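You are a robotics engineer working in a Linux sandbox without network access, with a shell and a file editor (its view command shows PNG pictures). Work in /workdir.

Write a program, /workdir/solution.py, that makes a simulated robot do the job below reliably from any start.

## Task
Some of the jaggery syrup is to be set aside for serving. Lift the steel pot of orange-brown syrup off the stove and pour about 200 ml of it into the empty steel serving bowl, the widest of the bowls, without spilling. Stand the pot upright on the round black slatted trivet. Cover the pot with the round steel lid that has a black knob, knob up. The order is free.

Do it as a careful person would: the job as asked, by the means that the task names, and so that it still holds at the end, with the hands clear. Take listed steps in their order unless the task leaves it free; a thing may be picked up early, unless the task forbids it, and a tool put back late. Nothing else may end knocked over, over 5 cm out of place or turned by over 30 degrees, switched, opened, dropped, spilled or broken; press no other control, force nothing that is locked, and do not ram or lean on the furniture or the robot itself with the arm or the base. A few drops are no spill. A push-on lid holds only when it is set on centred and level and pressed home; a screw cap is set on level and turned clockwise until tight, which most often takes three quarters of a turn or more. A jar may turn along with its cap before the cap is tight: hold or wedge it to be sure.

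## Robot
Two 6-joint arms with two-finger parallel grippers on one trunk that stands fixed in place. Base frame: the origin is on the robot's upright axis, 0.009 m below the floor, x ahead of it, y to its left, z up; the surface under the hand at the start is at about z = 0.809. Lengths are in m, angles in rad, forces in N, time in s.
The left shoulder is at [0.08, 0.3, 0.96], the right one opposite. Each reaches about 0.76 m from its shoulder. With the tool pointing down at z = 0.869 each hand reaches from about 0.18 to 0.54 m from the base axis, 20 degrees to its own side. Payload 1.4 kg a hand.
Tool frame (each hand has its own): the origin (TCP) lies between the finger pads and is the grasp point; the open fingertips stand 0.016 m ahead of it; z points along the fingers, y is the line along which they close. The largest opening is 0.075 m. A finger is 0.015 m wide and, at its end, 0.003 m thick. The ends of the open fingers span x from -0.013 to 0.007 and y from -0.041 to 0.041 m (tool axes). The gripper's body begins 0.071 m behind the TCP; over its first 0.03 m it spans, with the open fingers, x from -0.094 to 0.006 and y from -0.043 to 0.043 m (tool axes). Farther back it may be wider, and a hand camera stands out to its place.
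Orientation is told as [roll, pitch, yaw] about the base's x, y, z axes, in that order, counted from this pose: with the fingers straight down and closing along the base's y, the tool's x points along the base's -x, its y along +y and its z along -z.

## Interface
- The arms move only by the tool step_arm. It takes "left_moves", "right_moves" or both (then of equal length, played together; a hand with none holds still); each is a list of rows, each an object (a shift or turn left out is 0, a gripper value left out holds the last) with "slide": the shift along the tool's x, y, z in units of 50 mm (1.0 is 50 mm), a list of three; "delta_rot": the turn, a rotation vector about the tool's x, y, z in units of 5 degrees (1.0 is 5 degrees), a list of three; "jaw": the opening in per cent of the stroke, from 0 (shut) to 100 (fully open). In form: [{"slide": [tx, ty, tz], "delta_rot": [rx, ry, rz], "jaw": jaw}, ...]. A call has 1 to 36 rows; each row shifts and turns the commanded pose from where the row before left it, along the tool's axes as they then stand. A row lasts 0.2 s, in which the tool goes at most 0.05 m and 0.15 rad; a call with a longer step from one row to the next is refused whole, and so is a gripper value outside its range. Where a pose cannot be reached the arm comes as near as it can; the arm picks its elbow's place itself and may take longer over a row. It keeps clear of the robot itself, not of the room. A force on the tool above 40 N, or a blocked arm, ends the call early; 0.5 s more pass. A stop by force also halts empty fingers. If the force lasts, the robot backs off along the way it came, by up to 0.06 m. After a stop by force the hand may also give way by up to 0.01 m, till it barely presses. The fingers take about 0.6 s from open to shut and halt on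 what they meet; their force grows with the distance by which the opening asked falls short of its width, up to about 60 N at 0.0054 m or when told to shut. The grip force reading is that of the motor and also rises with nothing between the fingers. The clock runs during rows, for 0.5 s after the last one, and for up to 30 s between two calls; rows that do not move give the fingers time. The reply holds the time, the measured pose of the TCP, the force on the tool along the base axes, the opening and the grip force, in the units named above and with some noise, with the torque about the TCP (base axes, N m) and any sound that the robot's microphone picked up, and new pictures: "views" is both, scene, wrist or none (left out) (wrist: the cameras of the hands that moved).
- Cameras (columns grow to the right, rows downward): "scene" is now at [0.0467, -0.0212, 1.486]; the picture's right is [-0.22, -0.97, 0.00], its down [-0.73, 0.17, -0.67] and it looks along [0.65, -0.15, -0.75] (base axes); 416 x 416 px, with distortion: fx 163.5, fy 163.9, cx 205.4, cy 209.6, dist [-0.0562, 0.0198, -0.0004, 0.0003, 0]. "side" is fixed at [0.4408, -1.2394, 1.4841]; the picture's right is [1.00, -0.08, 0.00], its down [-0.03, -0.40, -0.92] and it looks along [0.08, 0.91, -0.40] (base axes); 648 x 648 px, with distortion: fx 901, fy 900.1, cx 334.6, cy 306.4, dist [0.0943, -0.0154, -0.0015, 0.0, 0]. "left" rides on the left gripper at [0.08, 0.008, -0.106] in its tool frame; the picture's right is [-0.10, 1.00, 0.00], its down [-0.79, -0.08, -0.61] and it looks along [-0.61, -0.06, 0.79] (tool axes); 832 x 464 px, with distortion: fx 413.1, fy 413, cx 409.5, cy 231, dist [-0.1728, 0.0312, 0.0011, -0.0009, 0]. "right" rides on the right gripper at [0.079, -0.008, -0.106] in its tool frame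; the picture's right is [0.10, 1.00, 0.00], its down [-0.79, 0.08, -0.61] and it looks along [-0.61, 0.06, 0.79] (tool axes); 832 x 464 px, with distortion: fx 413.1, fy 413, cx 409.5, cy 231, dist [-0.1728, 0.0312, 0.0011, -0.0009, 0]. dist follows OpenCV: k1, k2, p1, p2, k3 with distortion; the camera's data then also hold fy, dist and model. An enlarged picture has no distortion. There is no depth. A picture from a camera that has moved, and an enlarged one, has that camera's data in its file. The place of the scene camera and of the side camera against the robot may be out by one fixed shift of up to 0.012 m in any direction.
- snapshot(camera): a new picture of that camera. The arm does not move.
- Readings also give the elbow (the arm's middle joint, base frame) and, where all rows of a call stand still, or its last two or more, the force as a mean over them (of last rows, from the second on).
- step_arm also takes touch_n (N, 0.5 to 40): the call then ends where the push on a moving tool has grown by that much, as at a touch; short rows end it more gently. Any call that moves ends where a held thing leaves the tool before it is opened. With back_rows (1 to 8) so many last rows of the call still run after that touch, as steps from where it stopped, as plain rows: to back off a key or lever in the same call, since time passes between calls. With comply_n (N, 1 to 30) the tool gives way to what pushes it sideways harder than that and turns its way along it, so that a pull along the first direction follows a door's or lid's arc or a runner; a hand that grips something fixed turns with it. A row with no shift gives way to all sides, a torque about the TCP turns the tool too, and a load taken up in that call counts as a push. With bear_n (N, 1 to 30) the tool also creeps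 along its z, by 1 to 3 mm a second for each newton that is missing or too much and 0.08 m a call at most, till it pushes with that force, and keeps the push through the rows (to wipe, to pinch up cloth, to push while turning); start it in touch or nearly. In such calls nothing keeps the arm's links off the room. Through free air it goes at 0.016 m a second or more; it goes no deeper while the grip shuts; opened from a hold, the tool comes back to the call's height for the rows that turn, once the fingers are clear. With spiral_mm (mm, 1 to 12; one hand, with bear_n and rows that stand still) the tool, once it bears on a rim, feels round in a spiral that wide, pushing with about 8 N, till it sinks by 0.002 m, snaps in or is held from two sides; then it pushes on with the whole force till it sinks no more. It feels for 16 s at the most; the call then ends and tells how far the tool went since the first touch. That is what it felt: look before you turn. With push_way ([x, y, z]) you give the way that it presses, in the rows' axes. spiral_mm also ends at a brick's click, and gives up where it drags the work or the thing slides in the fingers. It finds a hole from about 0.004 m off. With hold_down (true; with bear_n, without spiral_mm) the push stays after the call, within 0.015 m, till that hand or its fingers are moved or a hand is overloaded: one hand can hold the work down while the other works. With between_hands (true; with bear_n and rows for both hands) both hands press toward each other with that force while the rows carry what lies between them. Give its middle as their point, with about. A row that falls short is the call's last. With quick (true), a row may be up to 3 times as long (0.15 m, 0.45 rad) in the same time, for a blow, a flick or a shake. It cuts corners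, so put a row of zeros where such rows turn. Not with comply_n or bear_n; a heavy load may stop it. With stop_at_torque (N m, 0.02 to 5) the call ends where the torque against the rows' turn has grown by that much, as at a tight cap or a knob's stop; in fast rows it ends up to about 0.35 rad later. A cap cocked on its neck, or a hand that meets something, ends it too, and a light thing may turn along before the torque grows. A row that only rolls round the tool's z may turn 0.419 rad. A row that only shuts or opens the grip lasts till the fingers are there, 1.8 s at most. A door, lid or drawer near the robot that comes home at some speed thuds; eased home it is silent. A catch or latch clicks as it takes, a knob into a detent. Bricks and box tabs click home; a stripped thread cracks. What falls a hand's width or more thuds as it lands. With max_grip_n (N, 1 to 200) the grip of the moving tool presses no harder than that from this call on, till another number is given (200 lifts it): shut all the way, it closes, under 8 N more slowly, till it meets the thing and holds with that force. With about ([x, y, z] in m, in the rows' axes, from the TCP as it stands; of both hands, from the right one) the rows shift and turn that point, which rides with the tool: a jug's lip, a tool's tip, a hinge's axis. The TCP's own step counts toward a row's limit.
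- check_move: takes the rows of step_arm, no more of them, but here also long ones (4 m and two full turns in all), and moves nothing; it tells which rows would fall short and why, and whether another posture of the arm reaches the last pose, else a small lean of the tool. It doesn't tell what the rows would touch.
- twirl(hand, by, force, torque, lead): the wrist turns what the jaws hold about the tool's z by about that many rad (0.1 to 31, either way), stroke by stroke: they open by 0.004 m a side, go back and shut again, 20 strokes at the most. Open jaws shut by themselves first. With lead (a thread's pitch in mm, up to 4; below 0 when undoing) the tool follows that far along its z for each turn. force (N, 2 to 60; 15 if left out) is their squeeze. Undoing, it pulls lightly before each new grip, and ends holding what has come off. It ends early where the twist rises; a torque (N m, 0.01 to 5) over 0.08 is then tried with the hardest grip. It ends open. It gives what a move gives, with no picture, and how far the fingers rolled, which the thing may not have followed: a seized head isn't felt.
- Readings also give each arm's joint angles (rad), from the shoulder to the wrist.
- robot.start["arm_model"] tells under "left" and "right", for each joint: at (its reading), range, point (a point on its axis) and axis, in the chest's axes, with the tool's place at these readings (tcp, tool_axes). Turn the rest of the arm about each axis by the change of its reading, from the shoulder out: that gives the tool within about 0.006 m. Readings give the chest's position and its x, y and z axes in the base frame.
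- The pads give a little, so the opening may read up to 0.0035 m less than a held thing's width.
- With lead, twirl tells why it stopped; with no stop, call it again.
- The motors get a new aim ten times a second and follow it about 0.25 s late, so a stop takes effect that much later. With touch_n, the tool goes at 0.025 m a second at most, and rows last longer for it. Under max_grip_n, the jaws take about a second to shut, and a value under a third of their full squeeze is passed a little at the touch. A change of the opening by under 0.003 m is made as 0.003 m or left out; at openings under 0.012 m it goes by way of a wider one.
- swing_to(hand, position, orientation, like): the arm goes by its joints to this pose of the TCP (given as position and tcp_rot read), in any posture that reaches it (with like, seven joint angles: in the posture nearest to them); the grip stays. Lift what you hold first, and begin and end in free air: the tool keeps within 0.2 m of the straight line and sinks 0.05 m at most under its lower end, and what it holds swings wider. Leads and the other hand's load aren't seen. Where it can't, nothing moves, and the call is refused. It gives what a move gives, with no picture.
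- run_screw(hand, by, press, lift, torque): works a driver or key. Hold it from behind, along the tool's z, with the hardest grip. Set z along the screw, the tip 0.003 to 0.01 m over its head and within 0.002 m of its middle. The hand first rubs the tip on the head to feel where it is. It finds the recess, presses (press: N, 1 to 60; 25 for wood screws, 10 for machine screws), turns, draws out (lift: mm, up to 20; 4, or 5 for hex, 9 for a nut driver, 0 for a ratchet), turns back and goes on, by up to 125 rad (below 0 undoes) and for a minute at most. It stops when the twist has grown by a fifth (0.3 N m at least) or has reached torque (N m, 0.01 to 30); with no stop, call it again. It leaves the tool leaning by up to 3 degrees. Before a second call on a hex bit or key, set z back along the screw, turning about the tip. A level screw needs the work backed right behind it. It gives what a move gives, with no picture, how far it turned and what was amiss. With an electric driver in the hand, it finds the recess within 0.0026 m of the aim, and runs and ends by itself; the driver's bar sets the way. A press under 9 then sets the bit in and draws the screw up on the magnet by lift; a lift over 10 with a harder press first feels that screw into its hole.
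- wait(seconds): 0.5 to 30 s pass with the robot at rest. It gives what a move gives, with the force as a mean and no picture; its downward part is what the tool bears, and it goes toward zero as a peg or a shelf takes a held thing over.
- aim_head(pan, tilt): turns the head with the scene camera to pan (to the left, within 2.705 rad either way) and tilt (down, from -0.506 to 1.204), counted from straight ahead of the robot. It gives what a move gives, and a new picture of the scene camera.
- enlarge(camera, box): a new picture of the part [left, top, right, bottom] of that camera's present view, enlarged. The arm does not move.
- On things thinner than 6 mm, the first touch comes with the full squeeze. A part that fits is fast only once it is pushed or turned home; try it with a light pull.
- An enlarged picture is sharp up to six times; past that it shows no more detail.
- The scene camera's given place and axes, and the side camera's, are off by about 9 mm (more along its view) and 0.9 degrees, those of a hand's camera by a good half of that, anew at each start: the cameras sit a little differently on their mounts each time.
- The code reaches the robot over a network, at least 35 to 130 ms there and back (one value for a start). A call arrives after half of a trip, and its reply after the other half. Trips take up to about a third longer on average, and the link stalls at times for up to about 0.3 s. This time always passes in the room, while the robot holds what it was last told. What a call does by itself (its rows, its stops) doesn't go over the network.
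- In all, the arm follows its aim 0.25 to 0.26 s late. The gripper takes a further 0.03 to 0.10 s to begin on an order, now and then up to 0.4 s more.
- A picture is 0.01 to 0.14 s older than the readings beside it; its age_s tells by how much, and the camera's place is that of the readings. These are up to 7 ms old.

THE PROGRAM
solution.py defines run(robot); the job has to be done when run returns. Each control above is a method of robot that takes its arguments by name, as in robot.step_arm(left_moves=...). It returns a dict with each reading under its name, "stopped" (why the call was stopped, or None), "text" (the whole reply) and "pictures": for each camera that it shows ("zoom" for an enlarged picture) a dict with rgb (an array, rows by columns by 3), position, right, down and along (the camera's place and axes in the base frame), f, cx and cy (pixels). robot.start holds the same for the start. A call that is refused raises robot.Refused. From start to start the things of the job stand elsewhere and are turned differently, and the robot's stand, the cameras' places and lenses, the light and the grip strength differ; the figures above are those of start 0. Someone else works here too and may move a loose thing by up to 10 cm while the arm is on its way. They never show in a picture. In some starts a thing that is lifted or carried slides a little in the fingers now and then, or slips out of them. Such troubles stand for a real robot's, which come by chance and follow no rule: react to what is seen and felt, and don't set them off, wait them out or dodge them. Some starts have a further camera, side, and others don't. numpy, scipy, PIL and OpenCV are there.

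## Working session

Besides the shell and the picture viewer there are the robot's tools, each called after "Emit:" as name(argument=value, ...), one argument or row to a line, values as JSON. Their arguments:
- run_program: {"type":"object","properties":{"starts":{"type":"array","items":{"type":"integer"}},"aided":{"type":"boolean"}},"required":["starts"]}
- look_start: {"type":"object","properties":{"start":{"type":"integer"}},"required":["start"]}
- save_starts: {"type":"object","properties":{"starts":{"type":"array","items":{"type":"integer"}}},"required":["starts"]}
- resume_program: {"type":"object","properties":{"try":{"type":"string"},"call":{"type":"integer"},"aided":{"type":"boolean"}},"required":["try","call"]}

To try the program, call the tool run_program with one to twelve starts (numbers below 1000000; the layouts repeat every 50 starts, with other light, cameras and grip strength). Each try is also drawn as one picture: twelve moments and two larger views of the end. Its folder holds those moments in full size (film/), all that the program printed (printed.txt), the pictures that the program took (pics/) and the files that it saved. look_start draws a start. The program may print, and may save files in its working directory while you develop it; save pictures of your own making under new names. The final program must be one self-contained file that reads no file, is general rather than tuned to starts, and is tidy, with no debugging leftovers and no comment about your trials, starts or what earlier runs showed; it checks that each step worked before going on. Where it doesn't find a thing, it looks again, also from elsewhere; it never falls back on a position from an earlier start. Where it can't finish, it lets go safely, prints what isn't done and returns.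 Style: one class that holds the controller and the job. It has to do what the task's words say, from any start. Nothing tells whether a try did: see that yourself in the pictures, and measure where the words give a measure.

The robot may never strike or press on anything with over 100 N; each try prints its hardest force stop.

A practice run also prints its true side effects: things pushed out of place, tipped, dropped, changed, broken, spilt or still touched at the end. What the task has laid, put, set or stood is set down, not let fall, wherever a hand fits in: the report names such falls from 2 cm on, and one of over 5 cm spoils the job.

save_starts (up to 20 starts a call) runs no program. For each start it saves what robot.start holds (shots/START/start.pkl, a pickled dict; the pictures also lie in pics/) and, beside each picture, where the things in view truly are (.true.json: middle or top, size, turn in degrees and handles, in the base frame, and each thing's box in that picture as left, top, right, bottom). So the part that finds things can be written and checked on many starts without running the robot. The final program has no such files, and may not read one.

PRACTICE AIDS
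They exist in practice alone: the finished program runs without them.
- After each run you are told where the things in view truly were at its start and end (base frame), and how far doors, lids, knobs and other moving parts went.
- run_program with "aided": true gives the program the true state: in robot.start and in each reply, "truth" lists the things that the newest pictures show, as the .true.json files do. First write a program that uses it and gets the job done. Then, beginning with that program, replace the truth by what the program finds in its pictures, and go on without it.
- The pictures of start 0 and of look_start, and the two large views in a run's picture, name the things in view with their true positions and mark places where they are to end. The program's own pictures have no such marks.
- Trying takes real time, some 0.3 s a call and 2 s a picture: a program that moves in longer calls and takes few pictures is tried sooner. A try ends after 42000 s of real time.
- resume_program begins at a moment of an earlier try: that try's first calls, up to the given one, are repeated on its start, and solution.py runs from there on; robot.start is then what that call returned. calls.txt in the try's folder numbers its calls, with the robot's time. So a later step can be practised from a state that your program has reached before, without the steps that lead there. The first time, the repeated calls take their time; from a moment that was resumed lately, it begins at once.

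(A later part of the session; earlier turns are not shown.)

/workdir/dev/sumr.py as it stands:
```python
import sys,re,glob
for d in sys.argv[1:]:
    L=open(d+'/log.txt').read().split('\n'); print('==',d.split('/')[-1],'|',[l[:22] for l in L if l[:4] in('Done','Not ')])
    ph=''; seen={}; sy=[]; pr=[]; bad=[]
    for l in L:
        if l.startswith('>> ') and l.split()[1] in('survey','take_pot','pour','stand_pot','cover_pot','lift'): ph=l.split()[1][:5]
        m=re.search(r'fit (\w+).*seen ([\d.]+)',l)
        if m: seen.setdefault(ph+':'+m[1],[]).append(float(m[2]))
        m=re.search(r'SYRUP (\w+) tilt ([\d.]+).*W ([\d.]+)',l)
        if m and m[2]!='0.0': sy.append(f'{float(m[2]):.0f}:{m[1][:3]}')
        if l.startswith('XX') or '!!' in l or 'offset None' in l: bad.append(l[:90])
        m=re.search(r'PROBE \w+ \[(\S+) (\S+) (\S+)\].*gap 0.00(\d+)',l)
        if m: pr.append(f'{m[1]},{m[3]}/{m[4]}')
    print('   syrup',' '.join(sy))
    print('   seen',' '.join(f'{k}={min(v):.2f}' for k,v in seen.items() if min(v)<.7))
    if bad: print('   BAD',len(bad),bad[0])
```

Emit:
run_program(
  starts=[51,53,55,56,61,62,66,68,72,74,75,77],
  aided=true,
)

```text
start 51: the program ran to its end; ended at 196 s after 135 calls; force stops 0; side effects: none; picture: runs/026_start51/film.png
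truly, at the start (base frame, m): steel pot middle [0.759, -0.069, 0.979], turned -92.0 degrees; steel serving bowl middle [0.397, -0.246, 0.824], turned 14.0 degrees; trivet middle [0.512, -0.059, 0.805], turned 75.0 degrees; steel pot lid middle [0.403, 0.19, 0.811], turned 20.0 degrees; rear burner knob middle [0.602, -0.288, 0.852], turned to 0.0 degrees (shut 0.0, open 170.0); wire strainer middle [0.617, 0.299, 0.821], turned -89.0 degrees; right burner knob middle [0.595, -0.453, 0.852], turned to 0.0 degrees (shut 0.0, open 170.0); left burner knob middle [0.608, -0.123, 0.852], turned to 0.0 degrees (shut 0.0, open 170.0); pot tongs middle [0.714, 0.2, 0.803], turned -84.0 degrees; tongs arm middle [0.733, 0.187, 0.804], turned to 9.0 degrees (shut 0.0, open 32.0); small steel bowl middle [0.769, 0.436, 0.816], turned -92.0 degrees; pan support middle [0.742, -0.519, 0.921], turned -92.0 degrees; burner head middle [0.742, -0.519, 0.915], turned -92.0 degrees; small steel bowl middle [0.82, 0.314, 0.816], turned -92.0 degrees; burner head middle [0.759, -0.069, 0.915], turned -92.0 degrees; pan support middle [0.761, -0.071, 0.921], turned -92.0 degrees
truly, at the end (base frame, m): steel pot middle [0.515, -0.059, 0.849], turned -68.0 degrees; steel serving bowl middle [0.397, -0.246, 0.824], turned 14.0 degrees; trivet middle [0.512, -0.059, 0.805], turned 75.0 degrees; steel pot lid middle [0.513, -0.06, 0.896], turned -1.0 degrees
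truly, parts that move: rear burner knob turns from 0 (shut) to 170 (open) degrees: 0 at the start, 0 to 0 on the way, 0 at the end; right burner knob turns from 0 (shut) to 170 (open) degrees: 0 at the start, 0 to 0 on the way, 0 at the end; left burner knob turns from 0 (shut) to 170 (open) degrees: 0 at the start, 0 to 0 on the way, 0 at the end; tongs arm turns from 0 (shut) to 32 (open) degrees: 9 at the start, 9 to 9 on the way, 9 at the end; left vessel cupboard door turns from 0 (shut) to 108 (open) degrees: 0 at the start, 0 to 0 on the way, 0 at the end
Done: about 202 ml are in the bowl, and the covered pot stands on the trivet.

start 53: the program ran to its end; ended at 126 s after 139 calls; force stops 0; side effects: spilled 16 ml or g; syrup pot was dropped, not set down; something was spilt; picture: runs/026_start53/film.png
truly, at the start (base frame, m): steel pot middle [0.763, 0.018, 0.988], turned -88.0 degrees; steel serving bowl middle [0.417, -0.213, 0.834], turned 150.0 degrees; trivet middle [0.403, -0.019, 0.814], turned 170.0 degrees; steel pot lid middle [0.368, 0.26, 0.82], turned -152.0 degrees; wire strainer middle [0.597, 0.376, 0.831], turned -85.0 degrees; right burner knob middle [0.625, -0.376, 0.861], turned to 0.0 degrees (shut 0.0, open 170.0); rear burner knob middle [0.62, -0.211, 0.861], turned to 0.0 degrees (shut 0.0, open 170.0); pot tongs middle [0.7, 0.283, 0.812], turned -80.0 degrees; tongs arm middle [0.72, 0.272, 0.814], turned to 9.0 degrees (shut 0.0, open 32.0); left burner knob middle [0.615, -0.046, 0.861], turned to 0.0 degrees (shut 0.0, open 170.0); pan support middle [0.776, -0.432, 0.931], turned -88.0 degrees; small steel bowl middle [0.74, 0.523, 0.826], turned -88.0 degrees; small steel bowl middle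 [0.798, 0.404, 0.826], turned -88.0 degrees; pressure cooker middle [0.753, -0.491, 1.009], turned -110.0 degrees
truly, at the end (base frame, m): steel pot middle [0.634, 0.031, 0.947], turned -101.0 degrees; steel serving bowl middle [0.417, -0.213, 0.834], turned 150.0 degrees; trivet middle [0.403, -0.019, 0.814], turned 170.0 degrees; steel pot lid middle [0.368, 0.26, 0.82], turned -152.0 degrees
truly, parts that move: right burner knob turns from 0 (shut) to 170 (open) degrees: 0 at the start, 0 to 0 on the way, 0 at the end; rear burner knob turns from 0 (shut) to 170 (open) degrees: 0 at the start, 0 to 0 on the way, 0 at the end; tongs arm turns from 0 (shut) to 32 (open) degrees: 9 at the start, 9 to 9 on the way, 9 at the end; left burner knob turns from 0 (shut) to 170 (open) degrees: 0 at the start, 0 to 0 on the way, 0 at the end
XX pour RuntimeError('the pot is not to be seen')
XX take_pot RuntimeError('the pot is not to be seen')
XX pour RuntimeError('the pot is not to be seen')
XX take_pot RuntimeError('the pot is not to be seen')
XX pour RuntimeError('the pot is not to be seen')
XX take_pot RuntimeError('the pot is not to be seen')
XX pour RuntimeError('the pot is not to be seen')
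Not done, as the pot is not to be seen: pour the syrup, stand the pot on the trivet, cover the pot.

start 55: the program ran to its end; ended at 218 s after 146 calls; force stops 0; side effects: none; picture: runs/026_start55/film.png
truly, at the start (base frame, m): steel pot middle [0.749, -0.043, 0.992], turned -92.0 degrees; steel serving bowl middle [0.499, -0.342, 0.837], turned 133.0 degrees; trivet middle [0.524, -0.025, 0.818], turned -112.0 degrees; steel pot lid middle [0.344, 0.211, 0.823], turned -10.0 degrees; rear burner knob middle [0.593, -0.264, 0.865], turned to 0.0 degrees (shut 0.0, open 170.0); wire strainer middle [0.603, 0.323, 0.834], turned -89.0 degrees; right burner knob middle [0.588, -0.429, 0.865], turned to 0.0 degrees (shut 0.0, open 170.0); left burner knob middle [0.598, -0.099, 0.865], turned to 0.0 degrees (shut 0.0, open 170.0); pot tongs middle [0.701, 0.225, 0.815], turned -84.0 degrees; tongs arm middle [0.72, 0.212, 0.817], turned to 9.0 degrees (shut 0.0, open 32.0); pan support middle [0.736, -0.493, 0.934], turned -92.0 degrees; small steel bowl middle [0.754, 0.462, 0.829], turned -92.0 degrees; small steel bowl middle [0.806, 0.34, 0.829], turned -92.0 degrees; pressure cooker middle [0.71, -0.551, 1.013], turned -114.0 degrees; burner head middle [0.749, -0.043, 0.928], turned -92.0 degrees; pan support middle [0.75, -0.046, 0.934], turned -92.0 degrees
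truly, at the end (base frame, m): steel pot middle [0.502, -0.025, 0.862], turned -73.0 degrees; steel serving bowl middle [0.499, -0.342, 0.837], turned 133.0 degrees; trivet middle [0.524, -0.025, 0.818], turned -112.0 degrees; steel pot lid middle [0.501, -0.026, 0.909], turned -28.0 degrees
truly, parts that move: rear burner knob turns from 0 (shut) to 170 (open) degrees: 0 at the start, 0 to 0 on the way, 0 at the end; right burner knob turns from 0 (shut) to 170 (open) degrees: 0 at the start, 0 to 0 on the way, 0 at the end; left burner knob turns from 0 (shut) to 170 (open) degrees: 0 at the start, 0 to 0 on the way, 0 at the end; tongs arm turns from 0 (shut) to 32 (open) degrees: 9 at the start, 9 to 9 on the way, 9 at the end; left vessel cupboard door turns from 0 (shut) to 108 (open) degrees: 0 at the start, 0 to 0 on the way, 0 at the end
   !! 111 step_arm stopped in row 6 (left hand): the held thing left the tool; the commanded pose is now the measured one []
XX lift RuntimeError('the load left the fingers')
XX take_lid RuntimeError('the load left the fingers')
XX cover_pot RuntimeError('the load left the fingers')
Done: about 200 ml are in the bowl, and the covered pot stands on the trivet.

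start 56: the program ran to its end; ended at 189 s after 125 calls; force stops 0; side effects: none; picture: runs/026_start56/film.png
truly, at the start (base frame, m): steel pot middle [0.744, -0.043, 0.975], turned -89.0 degrees; steel serving bowl middle [0.408, -0.234, 0.821], turned -4.0 degrees; trivet middle [0.458, -0.063, 0.801], turned 1.0 degrees; steel pot lid middle [0.351, 0.178, 0.807], turned -40.0 degrees; rear burner knob middle [0.596, -0.269, 0.848], turned to 0.0 degrees (shut 0.0, open 170.0); wire strainer middle [0.584, 0.318, 0.818], turned -86.0 degrees; right burner knob middle [0.598, -0.434, 0.848], turned to 0.0 degrees (shut 0.0, open 170.0); left burner knob middle [0.595, -0.104, 0.848], turned to 0.0 degrees (shut 0.0, open 170.0); pot tongs middle [0.686, 0.223, 0.799], turned -81.0 degrees; tongs arm middle [0.705, 0.212, 0.801], turned to 9.0 degrees (shut 0.0, open 32.0); small steel bowl middle [0.786, 0.343, 0.813], turned -89.0 degrees; pan support middle [0.748, -0.493, 0.918], turned -89.0 degrees; pressure cooker middle [0.725, -0.552, 0.996], turned -111.0 degrees; burner head middle [0.744, -0.043, 0.911], turned -89.0 degrees; pan support middle [0.745, -0.045, 0.918], turned -89.0 degrees
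truly, at the end (base frame, m): steel pot middle [0.46, -0.063, 0.846], turned -78.0 degrees; steel serving bowl middle [0.408, -0.234, 0.821], turned -4.0 degrees; trivet middle [0.458, -0.063, 0.801], turned 1.0 degrees; steel pot lid middle [0.458, -0.063, 0.892], turned -59.0 degrees
truly, parts that move: rear burner knob turns from 0 (shut) to 170 (open) degrees: 0 at the start, 0 to 0 on the way, 0 at the end; right burner knob turns from 0 (shut) to 170 (open) degrees: 0 at the start, 0 to 0 on the way, 0 at the end; left burner knob turns from 0 (shut) to 170 (open) degrees: 0 at the start, 0 to 0 on the way, 0 at the end; tongs arm turns from 0 (shut) to 32 (open) degrees: 9 at the start, 9 to 9 on the way, 9 at the end; left vessel cupboard door turns from 0 (shut) to 108 (open) degrees: 0 at the start, 0 to 0 on the way, 0 at the end
Done: about 202 ml are in the bowl, and the covered pot stands on the trivet.

start 61: the program ran to its end; ended at 158 s after 120 calls; force stops 0; side effects: spilled 73 ml or g; syrup pot was dropped, not set down; something was spilt; picture: runs/026_start61/film.png
truly, at the start (base frame, m): steel pot middle [0.762, 0.039, 0.979], turned -96.0 degrees; steel serving bowl middle [0.379, -0.151, 0.824], turned 155.0 degrees; trivet middle [0.415, 0.059, 0.805], turned 180.0 degrees; steel pot lid middle [0.445, 0.304, 0.81], turned -80.0 degrees; right burner knob middle [0.571, -0.333, 0.852], turned to 0.0 degrees (shut 0.0, open 170.0); rear burner knob middle [0.589, -0.169, 0.852], turned to 0.0 degrees (shut 0.0, open 170.0); wire strainer middle [0.646, 0.416, 0.821], turned -93.0 degrees; pan support middle [0.713, -0.409, 0.921], turned -96.0 degrees; pot tongs middle [0.736, 0.31, 0.802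], turned -88.0 degrees; pressure cooker middle [0.682, -0.465, 1.0], turned -118.0 degrees; left burner knob middle [0.607, -0.005, 0.852], turned to 0.0 degrees (shut 0.0, open 170.0); tongs arm middle [0.754, 0.296, 0.804], turned to 9.0 degrees (shut 0.0, open 32.0); sponge middle [0.683, -0.592, 0.813]; small frying pan middle [0.532, -0.734, 0.832], turned -92.0 degrees
truly, at the end (base frame, m): steel pot middle [0.359, 0.066, 0.849], turned -85.0 degrees; steel serving bowl middle [0.379, -0.151, 0.824], turned 155.0 degrees; trivet middle [0.415, 0.059, 0.805], turned 180.0 degrees; steel pot lid middle [0.445, 0.304, 0.81], turned -80.0 degrees
truly, parts that move: right burner knob turns from 0 (shut) to 170 (open) degrees: 0 at the start, 0 to 0 on the way, 0 at the end; rear burner knob turns from 0 (shut) to 170 (open) degrees: 0 at the start, 0 to 0 on the way, 0 at the end; left burner knob turns from 0 (shut) to 170 (open) degrees: 0 at the start, 0 to 0 on the way, 0 at the end; tongs arm turns from 0 (shut) to 32 (open) degrees: 9 at the start, 9 to 9 on the way, 9 at the end
   !! 106 step_arm stopped in row 9 (left hand): the held thing left the tool; the commanded pose is now the measured one []
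XX carry_over RuntimeError('the load left the fingers')
XX stand_pot RuntimeError('the load left the fingers')
XX take_pot RuntimeError('the pot is out of reach')
XX stand_pot RuntimeError('the pot is out of reach')
XX take_pot RuntimeError('the pot is out of reach')
XX stand_pot RuntimeError('the pot is out of reach')
Not done, as the pot is out of reach: stand the pot on the trivet, cover the pot.

start 62: the program ran to its end; ended at 192 s after 135 calls; force stops 0; side effects: none; picture: runs/026_start62/film.png
truly, at the start (base frame, m): steel pot middle [0.761, 0.055, 0.991], turned -87.0 degrees; steel serving bowl middle [0.443, -0.142, 0.836], turned -66.0 degrees; trivet middle [0.431, 0.074, 0.817], turned 0.0 degrees; steel pot lid middle [0.393, 0.29, 0.823], turned -161.0 degrees; right burner knob middle [0.632, -0.342, 0.864], turned to 0.0 degrees (shut 0.0, open 170.0); wire strainer middle [0.588, 0.409, 0.833], turned -84.0 degrees; rear burner knob middle [0.623, -0.177, 0.864], turned to 0.0 degrees (shut 0.0, open 170.0); pot tongs middle [0.693, 0.319, 0.815], turned -79.0 degrees; tongs arm middle [0.713, 0.308, 0.816], turned to 9.0 degrees (shut 0.0, open 32.0); left burner knob middle [0.615, -0.012, 0.864], turned to 0.0 degrees (shut 0.0, open 170.0); pan support middle [0.784, -0.394, 0.933], turned -87.0 degrees; pressure cooker middle [0.763, -0.454, 1.012], turned -109.0 degrees; small steel bowl middle [0.788, 0.442, 0.828], turned -87.0 degrees; small steel bowl middle [0.727, 0.559, 0.828], turned -87.0 degrees; burner head middle [0.761, 0.055, 0.927], turned -87.0 degrees; pan support middle [0.763, 0.053, 0.933], turned -87.0 degrees
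truly, at the end (base frame, m): steel pot middle [0.432, 0.075, 0.861], turned -68.0 degrees; steel serving bowl middle [0.443, -0.142, 0.836], turned -66.0 degrees; trivet middle [0.431, 0.074, 0.817], turned 0.0 degrees; steel pot lid middle [0.431, 0.074, 0.908], turned 171.0 degrees
truly, parts that move: right burner knob turns from 0 (shut) to 170 (open) degrees: 0 at the start, 0 to 0 on the way, 0 at the end; rear burner knob turns from 0 (shut) to 170 (open) degrees: 0 at the start, 0 to 0 on the way, 0 at the end; tongs arm turns from 0 (shut) to 32 (open) degrees: 9 at the start, 9 to 9 on the way, 9 at the end; left burner knob turns from 0 (shut) to 170 (open) degrees: 0 at the start, 0 to 0 on the way, 0 at the end; left vessel cupboard door turns from 0 (shut) to 108 (open) degrees: 0 at the start, 0 to 0 on the way, 0 at the end
Done: about 204 ml are in the bowl, and the covered pot stands on the trivet.

start 66: the program ran to its end; ended at 187 s after 126 calls; force stops 0; side effects: none; picture: runs/026_start66/film.png
truly, at the start (base frame, m): steel pot middle [0.693, -0.043, 0.984], turned -93.0 degrees; steel serving bowl middle [0.42, -0.236, 0.83], turned -42.0 degrees; trivet middle [0.423, -0.032, 0.81], turned -160.0 degrees; steel pot lid middle [0.311, 0.191, 0.816], turned -174.0 degrees; rear burner knob middle [0.53, -0.259, 0.857], turned to 0.0 degrees (shut 0.0, open 170.0); right burner knob middle [0.52, -0.424, 0.857], turned to 0.0 degrees (shut 0.0, open 170.0); wire strainer middle [0.559, 0.328, 0.827], turned -90.0 degrees; left burner knob middle [0.54, -0.094, 0.857], turned to 0.0 degrees (shut 0.0, open 170.0); pot tongs middle [0.654, 0.226, 0.808], turned -85.0 degrees; tongs arm middle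 [0.672, 0.213, 0.81], turned to 9.0 degrees (shut 0.0, open 32.0); pan support middle [0.665, -0.493, 0.927], turned -93.0 degrees; burner head middle [0.665, -0.493, 0.92], turned -93.0 degrees; pressure cooker middle [0.638, -0.55, 1.005], turned -115.0 degrees; small steel bowl middle [0.762, 0.338, 0.822], turned -93.0 degrees; pan support middle [0.784, -0.276, 0.927], turned -93.0 degrees; burner head middle [0.785, -0.274, 0.92], turned -93.0 degrees
truly, at the end (base frame, m): steel pot middle [0.424, -0.038, 0.855], turned -75.0 degrees; steel serving bowl middle [0.42, -0.236, 0.83], turned -42.0 degrees; trivet middle [0.423, -0.032, 0.81], turned -160.0 degrees; steel pot lid middle [0.423, -0.039, 0.901], turned 167.0 degrees
truly, parts that move: rear burner knob turns from 0 (shut) to 170 (open) degrees: 0 at the start, 0 to 0 on the way, 0 at the end; right burner knob turns from 0 (shut) to 170 (open) degrees: 0 at the start, 0 to 0 on the way, 0 at the end; left burner knob turns from 0 (shut) to 170 (open) degrees: 0 at the start, 0 to 0 on the way, 0 at the end; tongs arm turns from 0 (shut) to 32 (open) degrees: 9 at the start, 9 to 9 on the way, 9 at the end; left vessel cupboard door turns from 0 (shut) to 108 (open) degrees: 0 at the start, 0 to 0 on the way, 0 at the end
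Done: about 200 ml are in the bowl, and the covered pot stands on the trivet.

start 68: the program ran to its end; ended at 312 s after 313 calls; force stops 0; side effects: none; picture: runs/026_start68/film.png
truly, at the start (base frame, m): steel pot middle [0.811, -0.107, 0.977], turned -85.0 degrees; steel serving bowl middle [0.474, -0.392, 0.822], turned 70.0 degrees; trivet middle [0.5, -0.192, 0.803], turned 97.0 degrees; steel pot lid middle [0.428, 0.147, 0.808], turned -89.0 degrees; wire strainer middle [0.626, 0.242, 0.819], turned -82.0 degrees; rear burner knob middle [0.681, -0.343, 0.85], turned to 0.0 degrees (shut 0.0, open 170.0); left burner knob middle [0.667, -0.179, 0.85], turned to 0.0 degrees (shut 0.0, open 170.0); right burner knob middle [0.694, -0.508, 0.85], turned to 0.0 degrees (shut 0.0, open 170.0); pot tongs middle [0.735, 0.155, 0.8], turned -77.0 degrees; small steel bowl middle [0.761, 0.396, 0.814], turned -85.0 degrees; tongs arm middle [0.754, 0.145, 0.802], turned to 9.0 degrees (shut 0.0, open 32.0); steel plate middle [0.652, 0.618, 0.805], turned -85.0 degrees; small steel bowl middle [0.825, 0.281, 0.814], turned -85.0 degrees
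truly, at the end (base frame, m): steel pot middle [0.502, -0.196, 0.847], turned -78.0 degrees; steel serving bowl middle [0.474, -0.392, 0.822], turned 70.0 degrees; trivet middle [0.5, -0.192, 0.803], turned 97.0 degrees; steel pot lid middle [0.431, 0.147, 0.808], turned -88.0 degrees
truly, parts that move: rear burner knob turns from 0 (shut) to 170 (open) degrees: 0 at the start, 0 to 0 on the way, 0 at the end; left burner knob turns from 0 (shut) to 170 (open) degrees: 0 at the start, 0 to 0 on the way, 0 at the end; right burner knob turns from 0 (shut) to 170 (open) degrees: 0 at the start, 0 to 0 on the way, 0 at the end; tongs arm turns from 0 (shut) to 32 (open) degrees: 9 at the start, 9 to 9 on the way, 9 at the end; left vessel cupboard door turns from 0 (shut) to 108 (open) degrees: 0 at the start, 0 to 0 on the way, 0 at the end
XX stand_pot RuntimeError('the trivet is not where it was')
XX cover_pot RuntimeError('the pot is not to be seen')
XX cover_pot RuntimeError('the pot is not to be seen')
XX cover_pot RuntimeError('the pot is not to be seen')
XX cover_pot RuntimeError('the pot is not to be seen')
XX cover_pot RuntimeError('the pot is not to be seen')
XX cover_pot RuntimeError('the pot is not to be seen')
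Not done, as the pot is not to be seen: cover the pot.

start 72: the program ran to its end; ended at 197 s after 131 calls; force stops 0; side effects: none; picture: runs/026_start72/film.png
truly, at the start (base frame, m): steel pot middle [0.79, -0.084, 0.991], turned -95.0 degrees; steel serving bowl middle [0.523, -0.307, 0.836], turned -65.0 degrees; trivet middle [0.461, -0.092, 0.816], turned 71.0 degrees; steel pot lid middle [0.411, 0.168, 0.822], turned -127.0 degrees; rear burner knob middle [0.623, -0.296, 0.864], turned to 0.0 degrees (shut 0.0, open 170.0); wire strainer middle [0.664, 0.29, 0.833], turned -92.0 degrees; left burner knob middle [0.636, -0.132, 0.864], turned to 0.0 degrees (shut 0.0, open 170.0); pot tongs middle [0.757, 0.186, 0.814], turned -87.0 degrees; tongs arm middle [0.775, 0.173, 0.816], turned to 9.0 degrees (shut 0.0, open 32.0); pan support middle [0.754, -0.533, 0.933], turned -95.0 degrees; burner head middle [0.754, -0.533, 0.926], turned -95.0 degrees; small steel bowl middle [0.822, 0.42, 0.828], turned -95.0 degrees; pressure cooker middle [0.725, -0.589, 1.012], turned -117.0 degrees; left vessel cupboard door middle [0.391, 0.314, 0.436], turned to 0.0 degrees (shut 0.0, open 108.0)
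truly, at the end (base frame, m): steel pot middle [0.463, -0.095, 0.861], turned -71.0 degrees; steel serving bowl middle [0.523, -0.307, 0.836], turned -65.0 degrees; trivet middle [0.461, -0.092, 0.816], turned 71.0 degrees; steel pot lid middle [0.463, -0.097, 0.908], turned -151.0 degrees
truly, parts that move: rear burner knob turns from 0 (shut) to 170 (open) degrees: 0 at the start, 0 to 0 on the way, 0 at the end; left burner knob turns from 0 (shut) to 170 (open) degrees: 0 at the start, 0 to 0 on the way, 0 at the end; tongs arm turns from 0 (shut) to 32 (open) degrees: 9 at the start, 9 to 9 on the way, 9 at the end; left vessel cupboard door turns from 0 (shut) to 108 (open) degrees: 0 at the start, 0 to 0 on the way, 0 at the end; right burner knob turns from 0 (shut) to 170 (open) degrees: 0 at the start, 0 to 0 on the way, 0 at the end
Done: about 200 ml are in the bowl, and the covered pot stands on the trivet.

start 74: the program ran to its end; ended at 194 s after 131 calls; force stops 0; side effects: none; picture: runs/026_start74/film.png
truly, at the start (base frame, m): steel pot middle [0.739, -0.077, 0.99], turned -85.0 degrees; steel serving bowl middle [0.419, -0.322, 0.835], turned -147.0 degrees; trivet middle [0.445, -0.11, 0.815], turned 100.0 degrees; steel pot lid middle [0.347, 0.172, 0.821], turned 145.0 degrees; wire strainer middle [0.553, 0.271, 0.832], turned -82.0 degrees; rear burner knob middle [0.61, -0.314, 0.863], turned to 0.0 degrees (shut 0.0, open 170.0); left burner knob middle [0.596, -0.15, 0.863], turned to 0.0 degrees (shut 0.0, open 170.0); right burner knob middle [0.624, -0.478, 0.863], turned to 0.0 degrees (shut 0.0, open 170.0); pot tongs middle [0.662, 0.184, 0.813], turned -77.0 degrees; tongs arm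 middle [0.682, 0.174, 0.815], turned to 9.0 degrees (shut 0.0, open 32.0); small steel bowl middle [0.687, 0.425, 0.827], turned -85.0 degrees; small steel bowl middle [0.752, 0.31, 0.827], turned -85.0 degrees; steel plate middle [0.578, 0.647, 0.818], turned -85.0 degrees; pan support middle [0.741, -0.079, 0.932], turned -85.0 degrees; pan support middle [0.777, -0.526, 0.932], turned -85.0 degrees
truly, at the end (base frame, m): steel pot middle [0.446, -0.115, 0.86], turned -78.0 degrees; steel serving bowl middle [0.419, -0.322, 0.835], turned -147.0 degrees; trivet middle [0.445, -0.11, 0.815], turned 100.0 degrees; steel pot lid middle [0.445, -0.114, 0.906], turned 123.0 degrees
truly, parts that move: rear burner knob turns from 0 (shut) to 170 (open) degrees: 0 at the start, 0 to 0 on the way, 0 at the end; left burner knob turns from 0 (shut) to 170 (open) degrees: 0 at the start, 0 to 0 on the way, 0 at the end; right burner knob turns from 0 (shut) to 170 (open) degrees: 0 at the start, 0 to 0 on the way, 0 at the end; tongs arm turns from 0 (shut) to 32 (open) degrees: 9 at the start, 9 to 9 on the way, 9 at the end; left vessel cupboard door turns from 0 (shut) to 108 (open) degrees: 0 at the start, 0 to 0 on the way, 0 at the end
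Done: about 218 ml are in the bowl, and the covered pot stands on the trivet.

start 75: the program ran to its end; ended at 192 s after 131 calls; force stops 0; side effects: none; picture: runs/026_start75/film.png
truly, at the start (base frame, m): steel pot middle [0.731, 0.031, 0.976], turned -93.0 degrees; steel serving bowl middle [0.466, -0.166, 0.821], turned 58.0 degrees; trivet middle [0.472, 0.043, 0.802], turned -93.0 degrees; steel pot lid middle [0.344, 0.266, 0.808], turned -42.0 degrees; right burner knob middle [0.564, -0.351, 0.849], turned to 0.0 degrees (shut 0.0, open 170.0); rear burner knob middle [0.572, -0.187, 0.849], turned to 0.0 degrees (shut 0.0, open 170.0); wire strainer middle [0.591, 0.401, 0.819], turned -90.0 degrees; pot tongs middle [0.688, 0.3, 0.8], turned -85.0 degrees; tongs arm middle [0.706, 0.288, 0.801], turned to 9.0 degrees (shut 0.0, open 32.0); pan support middle [0.711, -0.418, 0.918], turned -93.0 degrees; burner head middle [0.711, -0.418, 0.912], turned -93.0 degrees; left burner knob middle [0.579, -0.022, 0.849], turned to 0.0 degrees (shut 0.0, open 170.0); pressure cooker middle [0.684, -0.476, 0.997], turned -115.0 degrees; small steel bowl middle [0.794, 0.414, 0.813], turned -93.0 degrees; small steel bowl middle [0.744, 0.536, 0.813], turned -93.0 degrees; sponge middle [0.693, -0.603, 0.81]
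truly, at the end (base frame, m): steel pot middle [0.474, 0.041, 0.847], turned -64.0 degrees; steel serving bowl middle [0.466, -0.166, 0.821], turned 58.0 degrees; trivet middle [0.472, 0.043, 0.802], turned -93.0 degrees; steel pot lid middle [0.472, 0.04, 0.893], turned -67.0 degrees
truly, parts that move: right burner knob turns from 0 (shut) to 170 (open) degrees: 0 at the start, 0 to 0 on the way, 0 at the end; rear burner knob turns from 0 (shut) to 170 (open) degrees: 0 at the start, 0 to 0 on the way, 0 at the end; tongs arm turns from 0 (shut) to 32 (open) degrees: 9 at the start, 9 to 9 on the way, 9 at the end; left burner knob turns from 0 (shut) to 170 (open) degrees: 0 at the start, 0 to 0 on the way, 0 at the end; left vessel cupboard door turns from 0 (shut) to 108 (open) degrees: 0 at the start, 0 to 0 on the way, 0 at the end
Done: about 202 ml are in the bowl, and the covered pot stands on the trivet.

start 77: the program ran to its end; ended at 215 s after 155 calls; force stops 0; side effects: none; picture: runs/026_start77/film.png
truly, at the start (base frame, m): steel pot middle [0.729, 0.007, 0.991], turned -93.0 degrees; steel serving bowl middle [0.427, -0.271, 0.837], turned 137.0 degrees; trivet middle [0.496, 0.037, 0.817], turned 95.0 degrees; steel pot lid middle [0.387, 0.322, 0.823], turned 81.0 degrees; right burner knob middle [0.56, -0.375, 0.864], turned to 0.0 degrees (shut 0.0, open 170.0); rear burner knob middle [0.568, -0.211, 0.864], turned to 0.0 degrees (shut 0.0, open 170.0); wire strainer middle [0.591, 0.377, 0.834], turned -90.0 degrees; pot tongs middle [0.687, 0.276, 0.815], turned -85.0 degrees; left burner knob middle [0.576, -0.046, 0.864], turned to 0.0 degrees (shut 0.0, open 170.0); tongs arm middle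 [0.706, 0.263, 0.817], turned to 9.0 degrees (shut 0.0, open 32.0); pan support middle [0.706, -0.443, 0.934], turned -93.0 degrees; burner head middle [0.706, -0.443, 0.927], turned -93.0 degrees; pressure cooker middle [0.679, -0.5, 1.012], turned -115.0 degrees; small steel bowl middle [0.794, 0.389, 0.829], turned -93.0 degrees; pan support middle [0.823, -0.225, 0.934], turned -93.0 degrees; burner head middle [0.823, -0.223, 0.927], turned -93.0 degrees
truly, at the end (base frame, m): steel pot middle [0.484, 0.036, 0.862], turned -69.0 degrees; steel serving bowl middle [0.427, -0.271, 0.837], turned 137.0 degrees; trivet middle [0.496, 0.038, 0.817], turned 95.0 degrees; steel pot lid middle [0.48, 0.037, 0.908], turned 44.0 degrees
truly, parts that move: right burner knob turns from 0 (shut) to 170 (open) degrees: 0 at the start, 0 to 0 on the way, 0 at the end; rear burner knob turns from 0 (shut) to 170 (open) degrees: 0 at the start, 0 to 0 on the way, 0 at the end; left burner knob turns from 0 (shut) to 170 (open) degrees: 0 at the start, 0 to 0 on the way, 0 at the end; tongs arm turns from 0 (shut) to 32 (open) degrees: 9 at the start, 9 to 9 on the way, 9 at the end; left vessel cupboard door turns from 0 (shut) to 108 (open) degrees: 0 at the start, 0 to 0 on the way, 0 at the end
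Done: about 204 ml are in the bowl, and the covered pot stands on the trivet.
```

```bash
cd /workdir; python3 dev/sumr.py runs/026_*
```

```text
== 026_start51 | ['Done: about 202 ml are']
   syrup 22:Non 24:Non 25:Non 27:Non 28:Non 29:Non 31:Non 32:53 34:65 35:110 36:132 37:142 38:161 38:161 38:184 39:193 37:202
   seen take_:pot=0.39 lift:pot=0.66 stand:trivet=0.34 cover:lid=0.15
== 026_start53 | ['Not done, as the pot i']
   syrup 
   seen take_:pot=0.19
   BAD 14    !! 32 step_arm stopped in row 6 (left hand): the held thing left the tool; the commande
== 026_start55 | ['Done: about 200 ml are']
   syrup 25:Non 27:Non 29:Non 31:23 33:60 35:92 36:121 37:149 37:152 38:171 38:174 38:191 37:200
   seen lift:pot=0.62 lift:bowl=0.69 stand:trivet=0.46 cover:lid=0.62 lift:lid=0.68
   BAD 4    !! 111 step_arm stopped in row 6 (left hand): the held thing left the tool; the command
== 026_start56 | ['Done: about 202 ml are']
   syrup 25:Non 27:Non 29:Non 31:23 33:66 35:99 36:131 37:147 38:162 38:172 38:181 39:188 37:202
   seen take_:pot=0.63 lift:pot=0.69 stand:trivet=0.40 cover:lid=0.67
== 026_start61 | ['Not done, as the pot i']
   syrup 24:Non 26:Non 28:Non 30:Non 32:39 34:75 35:126 36:142 37:142 37:159 38:172 38:171 38:181 39:183 39:190 38:209
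   seen take_:pot=0.40 stand:trivet=0.17 stand:pot=0.49
   BAD 10 XX stand_pot RuntimeError('the trivet is not where it was')
== 026_start62 | ['Done: about 204 ml are']
   syrup 25:Non 27:Non 29:Non 30:Non 31:Non 32:23 34:83 36:126 36:131 37:141 38:167 38:181 38:183 39:186 39:191 38:204
   seen take_:pot=0.45 stand:trivet=0.27 cover:lid=0.09 lift:lid=0.69
== 026_start66 | ['Done: about 200 ml are']
   syrup 26:Non 28:Non 29:Non 31:44 33:66 35:108 36:126 37:127 37:151 38:176 38:186 39:188 37:200
   seen take_:pot=0.60 stand:trivet=0.48 cover:lid=0.61
== 026_start68 | ['Not done, as the pot i']
   syrup 25:Non 27:Non 29:Non 31:Non 33:34 35:83 36:116 37:149 37:156 38:167 38:172 39:183 39:179 39:191 38:209
   seen surve:trivet=0.11 take_:pot=0.58 lift:pot=0.09 lift:bowl=0.59 stand:trivet=0.03 cover:lid=0.57 lift:lid=0.68 cover:pot=0.05
   BAD 7 XX stand_pot RuntimeError('the trivet is not where it was')
== 026_start72 | ['Done: about 200 ml are']
   syrup 26:Non 28:Non 30:Non 32:44 34:83 35:129 36:115 37:154 38:176 38:179 38:183 39:188 37:200
   seen take_:pot=0.48 lift:pot=0.62 lift:bowl=0.30 stand:trivet=0.33 cover:lid=0.60
== 026_start74 | ['Done: about 218 ml are']
   syrup 24:Non 26:Non 28:Non 30:Non 32:50 34:83 36:110 37:137 37:149 38:164 38:171 38:176 39:183 39:198 38:218
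   seen take_:pot=0.50 lift:pot=0.57 lift:bowl=0.67 stand:trivet=0.43 cover:lid=0.55
== 026_start75 | ['Done: about 202 ml are']
   syrup 24:Non 26:Non 28:Non 30:Non 31:41 33:68 35:108 36:142 36:147 37:156 37:166 38:169 38:176 39:181 39:193 37:202
   seen take_:pot=0.39 stand:trivet=0.41 cover:lid=0.56
== 026_start77 | ['Done: about 204 ml are']
   syrup 25:Non 27:Non 29:Non 31:23 33:59 35:91 36:139 37:147 37:156 38:169 38:171 38:183 39:186 39:193 38:204
   seen take_:pot=0.47 lift:pot=0.66 stand:trivet=0.59 stand:pot=0.21 cover:lid=0.62 lift:lid=0.64
```

```bash
cd /workdir; echo == 53; awk '/>> take_pot/{f=1} f' runs/026_start53/log.txt | sed -n 2,22p | cut -c1-190; echo == 61; awk '/>> stand_pot/{f=1} f' runs/026_start61/log.txt | sed -n 1,20p | cut -c1-190
```

```text
== 53
  #16 fit pot [0.7511 -0.0023 1.024] d [-1 -0 -0] n [0 0.1] lean 0.1 seen 0.86 TRUE [0.763, 0.018, 0.988] tilt 0 yaw -88.0 [0.951, 1.026]
    #18 mv l t26.1 to [0.5 0.108 1.15] room 56 err [-0 -2 -0] dq [0.1 0 0.1 -0.3 -0.3 0.2] s [1 1 -1 -1 -1 1] W 0.0 F [-0.5, 1.3, -0.1] gap 0.075
  cam offset [0.0014 -0.005 -0.005]
    #20 mv l t30.7 to [0.614 0.103 1.087] room 23 err [-1 -0 -1] dq [0.2 -0.1 -0.1 0.6 0.5 0.2] s [1 1 1 -1 -1 -1] W 0.0 F [-3.9, 1.8, 0.8] gap 0.075
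  #21 fit pot [0.7706 0.0186 1.0101] d [19 21 -14] n [1.7 0.1] lean 1.7 seen 0.61 TRUE [0.763, 0.018, 0.988] tilt 0 yaw -88.0 [0.951, 1.026]
    #23 mv l t34.4 to [0.66 0.069 1.02] room 24 err [0 1 2] dq [-0.2 -0.2 0.3 -0.8 -0.2 -0.2] s [1 1 -1 -1 1 1] W 0.0 F [-4.9, 2.1, 0.1] gap 0.038
  #24 fit pot [0.7511 -0.0023 1.024] d [0 0 0] n [0 0.1] lean 0.1 seen 0.80 TRUE [0.763, 0.018, 0.988] tilt 0 yaw -88.0 [0.951, 1.026]
    #25 mv l t37.1 to [0.691 0.055 1.014] room 24 err [1 0 2] dq [-0 -0 -0.4 0.5 0.2 0] s [1 1 -1 1 1 1] W 0.0 F [-6.4, 3.4, -0.3] gap 0.038
    #27 mv l t40.4 to [0.698 0.052 1.014] room 24 err [-0 1 1] dq [0.1 -0.2 -0.4 1 0.6 0.1] s [0 1 -1 1 -1 0] W 0.0 F [-10.2, 5.0, 0.7] gap 0.012
>> grasp # 27 ['pot', np.float64(-0.4188790204786391)]
  #29 fit pot [0.7596 -0.0058 1.024] d [8 -4 0] n [0 0.1] lean 0.1 seen 0.52 TRUE [0.77, 0.015, 0.989] tilt 1 yaw -89.0 [0.951, 1.027]
>> lift # 29 []
    #30 mv l t43.9 to [0.698 0.054 1.023] room 24 err [2 1 4] dq [-0.1 0.2 -0 -1.5 0.3 0.2] s [0 -1 -1 1 -1 0] W 8.5 F [0.0, 0.0, -11.9] gap 0.0028
    #31 mv l t46.6 to [0.683 0.061 1.031] room 23 err [0 -1 -1] dq [0 -0.1 -0.2 0.8 -0.2 -0.5] s [1 1 1 -1 -1 -1] W 8.6 F [0.7, -0.3, -5.7] gap 0.0031
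   !! 32 step_arm stopped in row 6 (left hand): the held thing left the tool; the commanded pose is now the measured one []
    #32 mv l t49.1 to [0.66 0.071 1.051] room 23 err [-26 15 138] dq [-0.1 -4.9 -2.3 -16.7 0.4 -1] s [1 -1 1 -1 1 1] W 0.0 F [0.6, 1.1, -0.4] gap 0.0
XX lift RuntimeError('the load left the fingers')
XX take_pot RuntimeError('the load left the fingers')
XX pour RuntimeError('the load left the fingers')
>> park # 32 []
>> pour # 33 []
== 61
>> stand_pot # 81 []
  #83 fit trivet [0.441 -0.1676 0.7217] d [43 -22 -86] n [0.2 -0] lean 0.2 seen 0.90 TRUE [0.415, 0.059, 0.805] tilt 0 yaw 180.0 [0.797, 0.812]
  #84 fit trivet [0.4104 0.0689 0.8061] d [0 -1 -2] n [0.5 -0.2] lean 0.5 seen 0.90 TRUE [0.415, 0.059, 0.805] tilt 0 yaw 180.0 [0.797, 0.812]
>> carry_over # 84 [np.float64(-0.003809905342243347)]
    #85 mv l t114.7 to [0.418 0.075 1.05] room 0 err [0 1 0] dq [-0.1 -0.5 0 1.1 -0 0.3] s [1 -1 1 -1 1 -1] W 6.2 F [3.4, -2.2, -7.3] gap 0.0027
  #86 fit pot [0.4997 0.068 1.0717] d [9 -2 6] n [-15 -0.5] lean 15.0 seen 0.89 TRUE [0.515, 0.057, 1.041] tilt 15 yaw -87.0 [0.981, 1.101]
  #87 fit trivet [0.4188 0.068 0.8061] d [8 -1 0] n [0.5 -0.2] lean 0.5 seen 0.17 TRUE [0.415, 0.059, 0.805] tilt 0 yaw 180.0 [0.797, 0.812]
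XX stand_pot RuntimeError('the trivet is not where it was')
>> stand_pot # 87 []
>> carry_over # 87 [-0.33948906292376063]
    #88 mv l t119.0 to [0.587 0.123 1.046] room 9 err [1 -1 4] dq [0.1 0.4 -0.4 -0.9 0.1 -0.5] s [-1 1 -1 1 -1 1] W 5.6 F [-7.7, 3.5, -2.7] gap 0.0027
  #89 fit pot [0.6546 0.0876 1.0638] d [-9 2 -7] n [-12.3 4.2] lean 13.0 seen 0.78 TRUE [0.668, 0.071, 1.035] tilt 14 yaw -106.0 [0.976, 1.093]
  #91 fit trivet [0.4409 -0.1676 0.7218] d [43 -22 -86] n [0.2 -0] lean 0.2 seen 0.90 TRUE [0.415, 0.059, 0.805] tilt 0 yaw 180.0 [0.797, 0.812]
  #92 fit trivet [0.4105 0.0689 0.806] d [0 -1 -2] n [0.5 -0.2] lean 0.5 seen 0.91 TRUE [0.415, 0.059, 0.805] tilt 0 yaw 180.0 [0.797, 0.812]
>> carry_over # 92 [np.float64(-0.003741854817698398)]
    #93 mv l t124.8 to [0.417 0.075 1.053] room 6 err [0 1 -0] dq [-0.2 -0.4 0.2 0.6 -0.3 0.3] s [1 -1 1 -1 1 -1] W 5.9 F [2.9, -2.2, -6.3] gap 0.0027
  #94 fit pot [0.4995 0.0674 1.0711] d [9 -2 6] n [-13.5 -0.3] lean 13.5 seen 0.89 TRUE [0.514, 0.056, 1.04] tilt 14 yaw -87.0 [0.982, 1.098]
  #95 fit trivet [0.4086 0.0689 0.806] d [-2 0 0] n [0.5 -0.2] lean 0.5 seen 0.17 TRUE [0.415, 0.059, 0.805] tilt 0 yaw 180.0 [0.797, 0.812]
XX stand_pot RuntimeError('the trivet is not where it was')
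>> stand_pot # 95 []
```

```bash
cd /workdir; for s in 51 53 55 56 61 62 66 68 72 74 75 77; do echo -n "$s: "; awk '/>> grasp.*pot/{f=1} />> withdraw/{f=0} f' runs/026_start$s/log.txt | grep -o "gap 0.00[0-9]*" | sed 's/gap 0.00//' | uniq -c | awk '{printf "%sx%s ", $2,$1}'; echo; done
```

```text
51: 26x1 29x4 31x2 29x5 26x19 
53: 28x1 31x1 
55: 28x28 
56: 3x18 26x2 3x7 
61: 27x31 38x1 
62: 28x1 29x7 28x24 
66: 27x1 29x8 27x9 26x2 27x6 26x1 
68: 26x1 29x11 26x20 
72: 29x5 32x1 36x3 29x20 
74: 28x17 25x12 
75: 28x30 
77: 27x30 
```

```bash
cd /workdir; awk '/>> stand_pot/{f=1} f' runs/026_start61/log.txt | sed -n 21,46p | grep -v "fit trivet" | cut -c1-190; echo; grep -n -B3 -A6 "gap 0.0032" runs/026_start72/log.txt | cut -c1-180 | head -24; ls runs/026_start53/film; sed -n 28,33p runs/026_start53/calls.txt
```

```text
>> carry_over # 95 [-0.33948906292376063]
    #96 mv l t129.0 to [0.587 0.124 1.047] room 9 err [-0 -0 2] dq [0.2 0.5 -0.1 -1.3 0.4 -0.3] s [-1 1 -1 1 -1 1] W 5.3 F [-5.9, 2.4, -4.5] gap 0.0027
  #97 fit pot [0.6537 0.0871 1.063] d [-9 0 -5] n [-12.3 4.4] lean 13.1 seen 0.78 TRUE [0.667, 0.07, 1.034] tilt 14 yaw -109.0 [0.976, 1.092]
>> carry_over # 100 [np.float64(0.0311295440946035)]
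    #101 mv l t134.8 to [0.417 0.074 1.052] room 5 err [-0 1 0] dq [-0 -0.5 0.2 0.8 -0.1 0.3] s [1 -1 1 -1 1 -1] W 5.6 F [2.7, -2.4, -6.8] gap 0.0027
  #102 fit pot [0.5002 0.0674 1.0714] d [11 -2 6] n [-13.5 -0.5] lean 13.5 seen 0.86 TRUE [0.515, 0.056, 1.04] tilt 14 yaw -88.0 [0.983, 1.098]
    #104 mv l t139.0 to [0.325 0.076 0.907] room 2 err [0 1 4] dq [-0 0.1 0.1 -1.9 0.7 -1.5] s [1 1 1 1 1 1] W 4.3 F [0.3, -0.1, -2.3] gap 0.0038
  #105 fit pot [0.408 0.0672 0.8992] d [-3 -3 -11] n [6.3 -0.9] lean 6.4 seen 0.49 TRUE [0.417, 0.059, 0.859] tilt 10 yaw -88.0 [0.806, 0.912]
  #105 fit pot [0.4185 0.069 0.891] d [8 -2 -19] n [9.5 -0.3] lean 9.5 seen 0.92 TRUE [0.417, 0.059, 0.859] tilt 10 yaw -88.0 [0.806, 0.912]
XX stand_pot RuntimeError('the place for the pot is out of reach')
>> stand_pot # 105 []
>> carry_over # 105 [-0.33948906292376063]
   !! 106 step_arm stopped in row 9 (left hand): the held thing left the tool; the commanded pose is now the measured one []
    #106 mv l t141.6 to [0.324 0.077 1.067] room -0 err [2 -2 -19] dq [-0.2 1.7 0.5 0.8 -0.1 9.2] s [1 -1 -1 -1 -1 -1] W 0.0 F [0.3, 1.8, 0.2] gap 0.0
XX carry_over RuntimeError('the load left the fingers')
XX stand_pot RuntimeError('the load left the fingers')
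>> park # 106 []
  #109 fit pot [0.3535 0.0753 0.8821] d [-3 -1 2] n [0.1 -0.1] lean 0.1 seen 0.89 TRUE [0.359, 0.066, 0.849] tilt 0 yaw -85.0 [0.812, 0.887]
>> stand_pot # 109 []
>> take_pot # 109 []
  #111 fit pot [0.3535 0.0754 0.8819] d [4 -1 0] n [-0 -0] lean 0.0 seen 0.91 TRUE [0.359, 0.066, 0.849] tilt 0 yaw -85.0 [0.812, 0.887]
XX take_pot RuntimeError('the pot is out of reach')
XX stand_pot RuntimeError('the pot is out of reach')

32-    #36 mv l t55.9 to [0.673 -0 1.087] room 22 err [1 -1 -2] dq [0.1 0.4 -0.5 0.5 0 0.1] s [-1 -1 1 -1 -1 1] W 8.7 F [5.9, -3.2, -9.7] gap 0.0029
33-  #37 fit pot [0.761 -0.0632 1.0767] d [2 -1 0] n [-10.9 8.1] lean 13.7 seen 0.88 TRUE [0.762, -0.065, 1.045] tilt 14 yaw -97.0 [0.98, 1.111]
34->> carry_over # 37 [-0.4854634332270447]
35:    #38 mv l t59.0 to [0.533 0.052 1.087] room 4 err [0 0 2] dq [-0.1 0.1 -0.2 -0.3 -0.1 -0.2] s [1 -1 1 -1 1 -1] W 8.5 F [4.8, -3.0, -10.2] gap 0.0032
36-  #39 fit pot [0.6253 0.0011 1.0849] d [-1 -0 4] n [-12.3 5.3] lean 13.4 seen 0.92 TRUE [0.628, 0.001, 1.052] tilt 13 yaw -91.0 [0.989, 1.116]
37-  #40 fit bowl [0.5263 -0.3085 0.8604] d [0 -0 -0] n [-0 0] lean 0.0 seen 0.99 TRUE [0.523, -0.307, 0.836] tilt 0 yaw -65.0 [0.809, 0.863]
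38->> carry_over # 40 [np.float64(-0.8853422316101727)]
39-    #41 mv l t63.4 to [0.411 -0.313 1.082] room 18 err [-3 -2 2] dq [0.3 -0 -0.2 0.2 -0.1 -0.4] s [1 1 -1 1 1 -1] W 8.1 F [-4.6, 13.9, -7.7] gap 0.0036
40-  #42 fit pot [0.4689 -0.3968 1.0738] d [-9 -4 -7] n [-8.4 8.7] lean 12.1 seen 0.94 TRUE [0.47, -0.401, 1.041] tilt 12 yaw -118.0 [0.981, 1.101]
41-    #43 mv l t66.3 to [0.42 -0.31 1.008] room 16 err [-0 -2 -3] dq [-0.1 -0.1 0.1 0.9 -0.6 -0.2] s [-1 1 -1 -1 -1 1] W 8.3 F [-5.9, 13.8, -3.8] gap 0.0036
00_0s.png
01_10s.png
02_26s.png
03_44s.png
04_55s.png
05_67s.png
06_76s.png
07_87s.png
08_97s.png
09_105s.png
10_117s.png
11_126s.png
28 41.6 s step_arm
29 41.6 s enlarge
30 43.9 s step_arm
31 46.6 s step_arm
32 49.1 s step_arm
33 51.2 s swing_to
```

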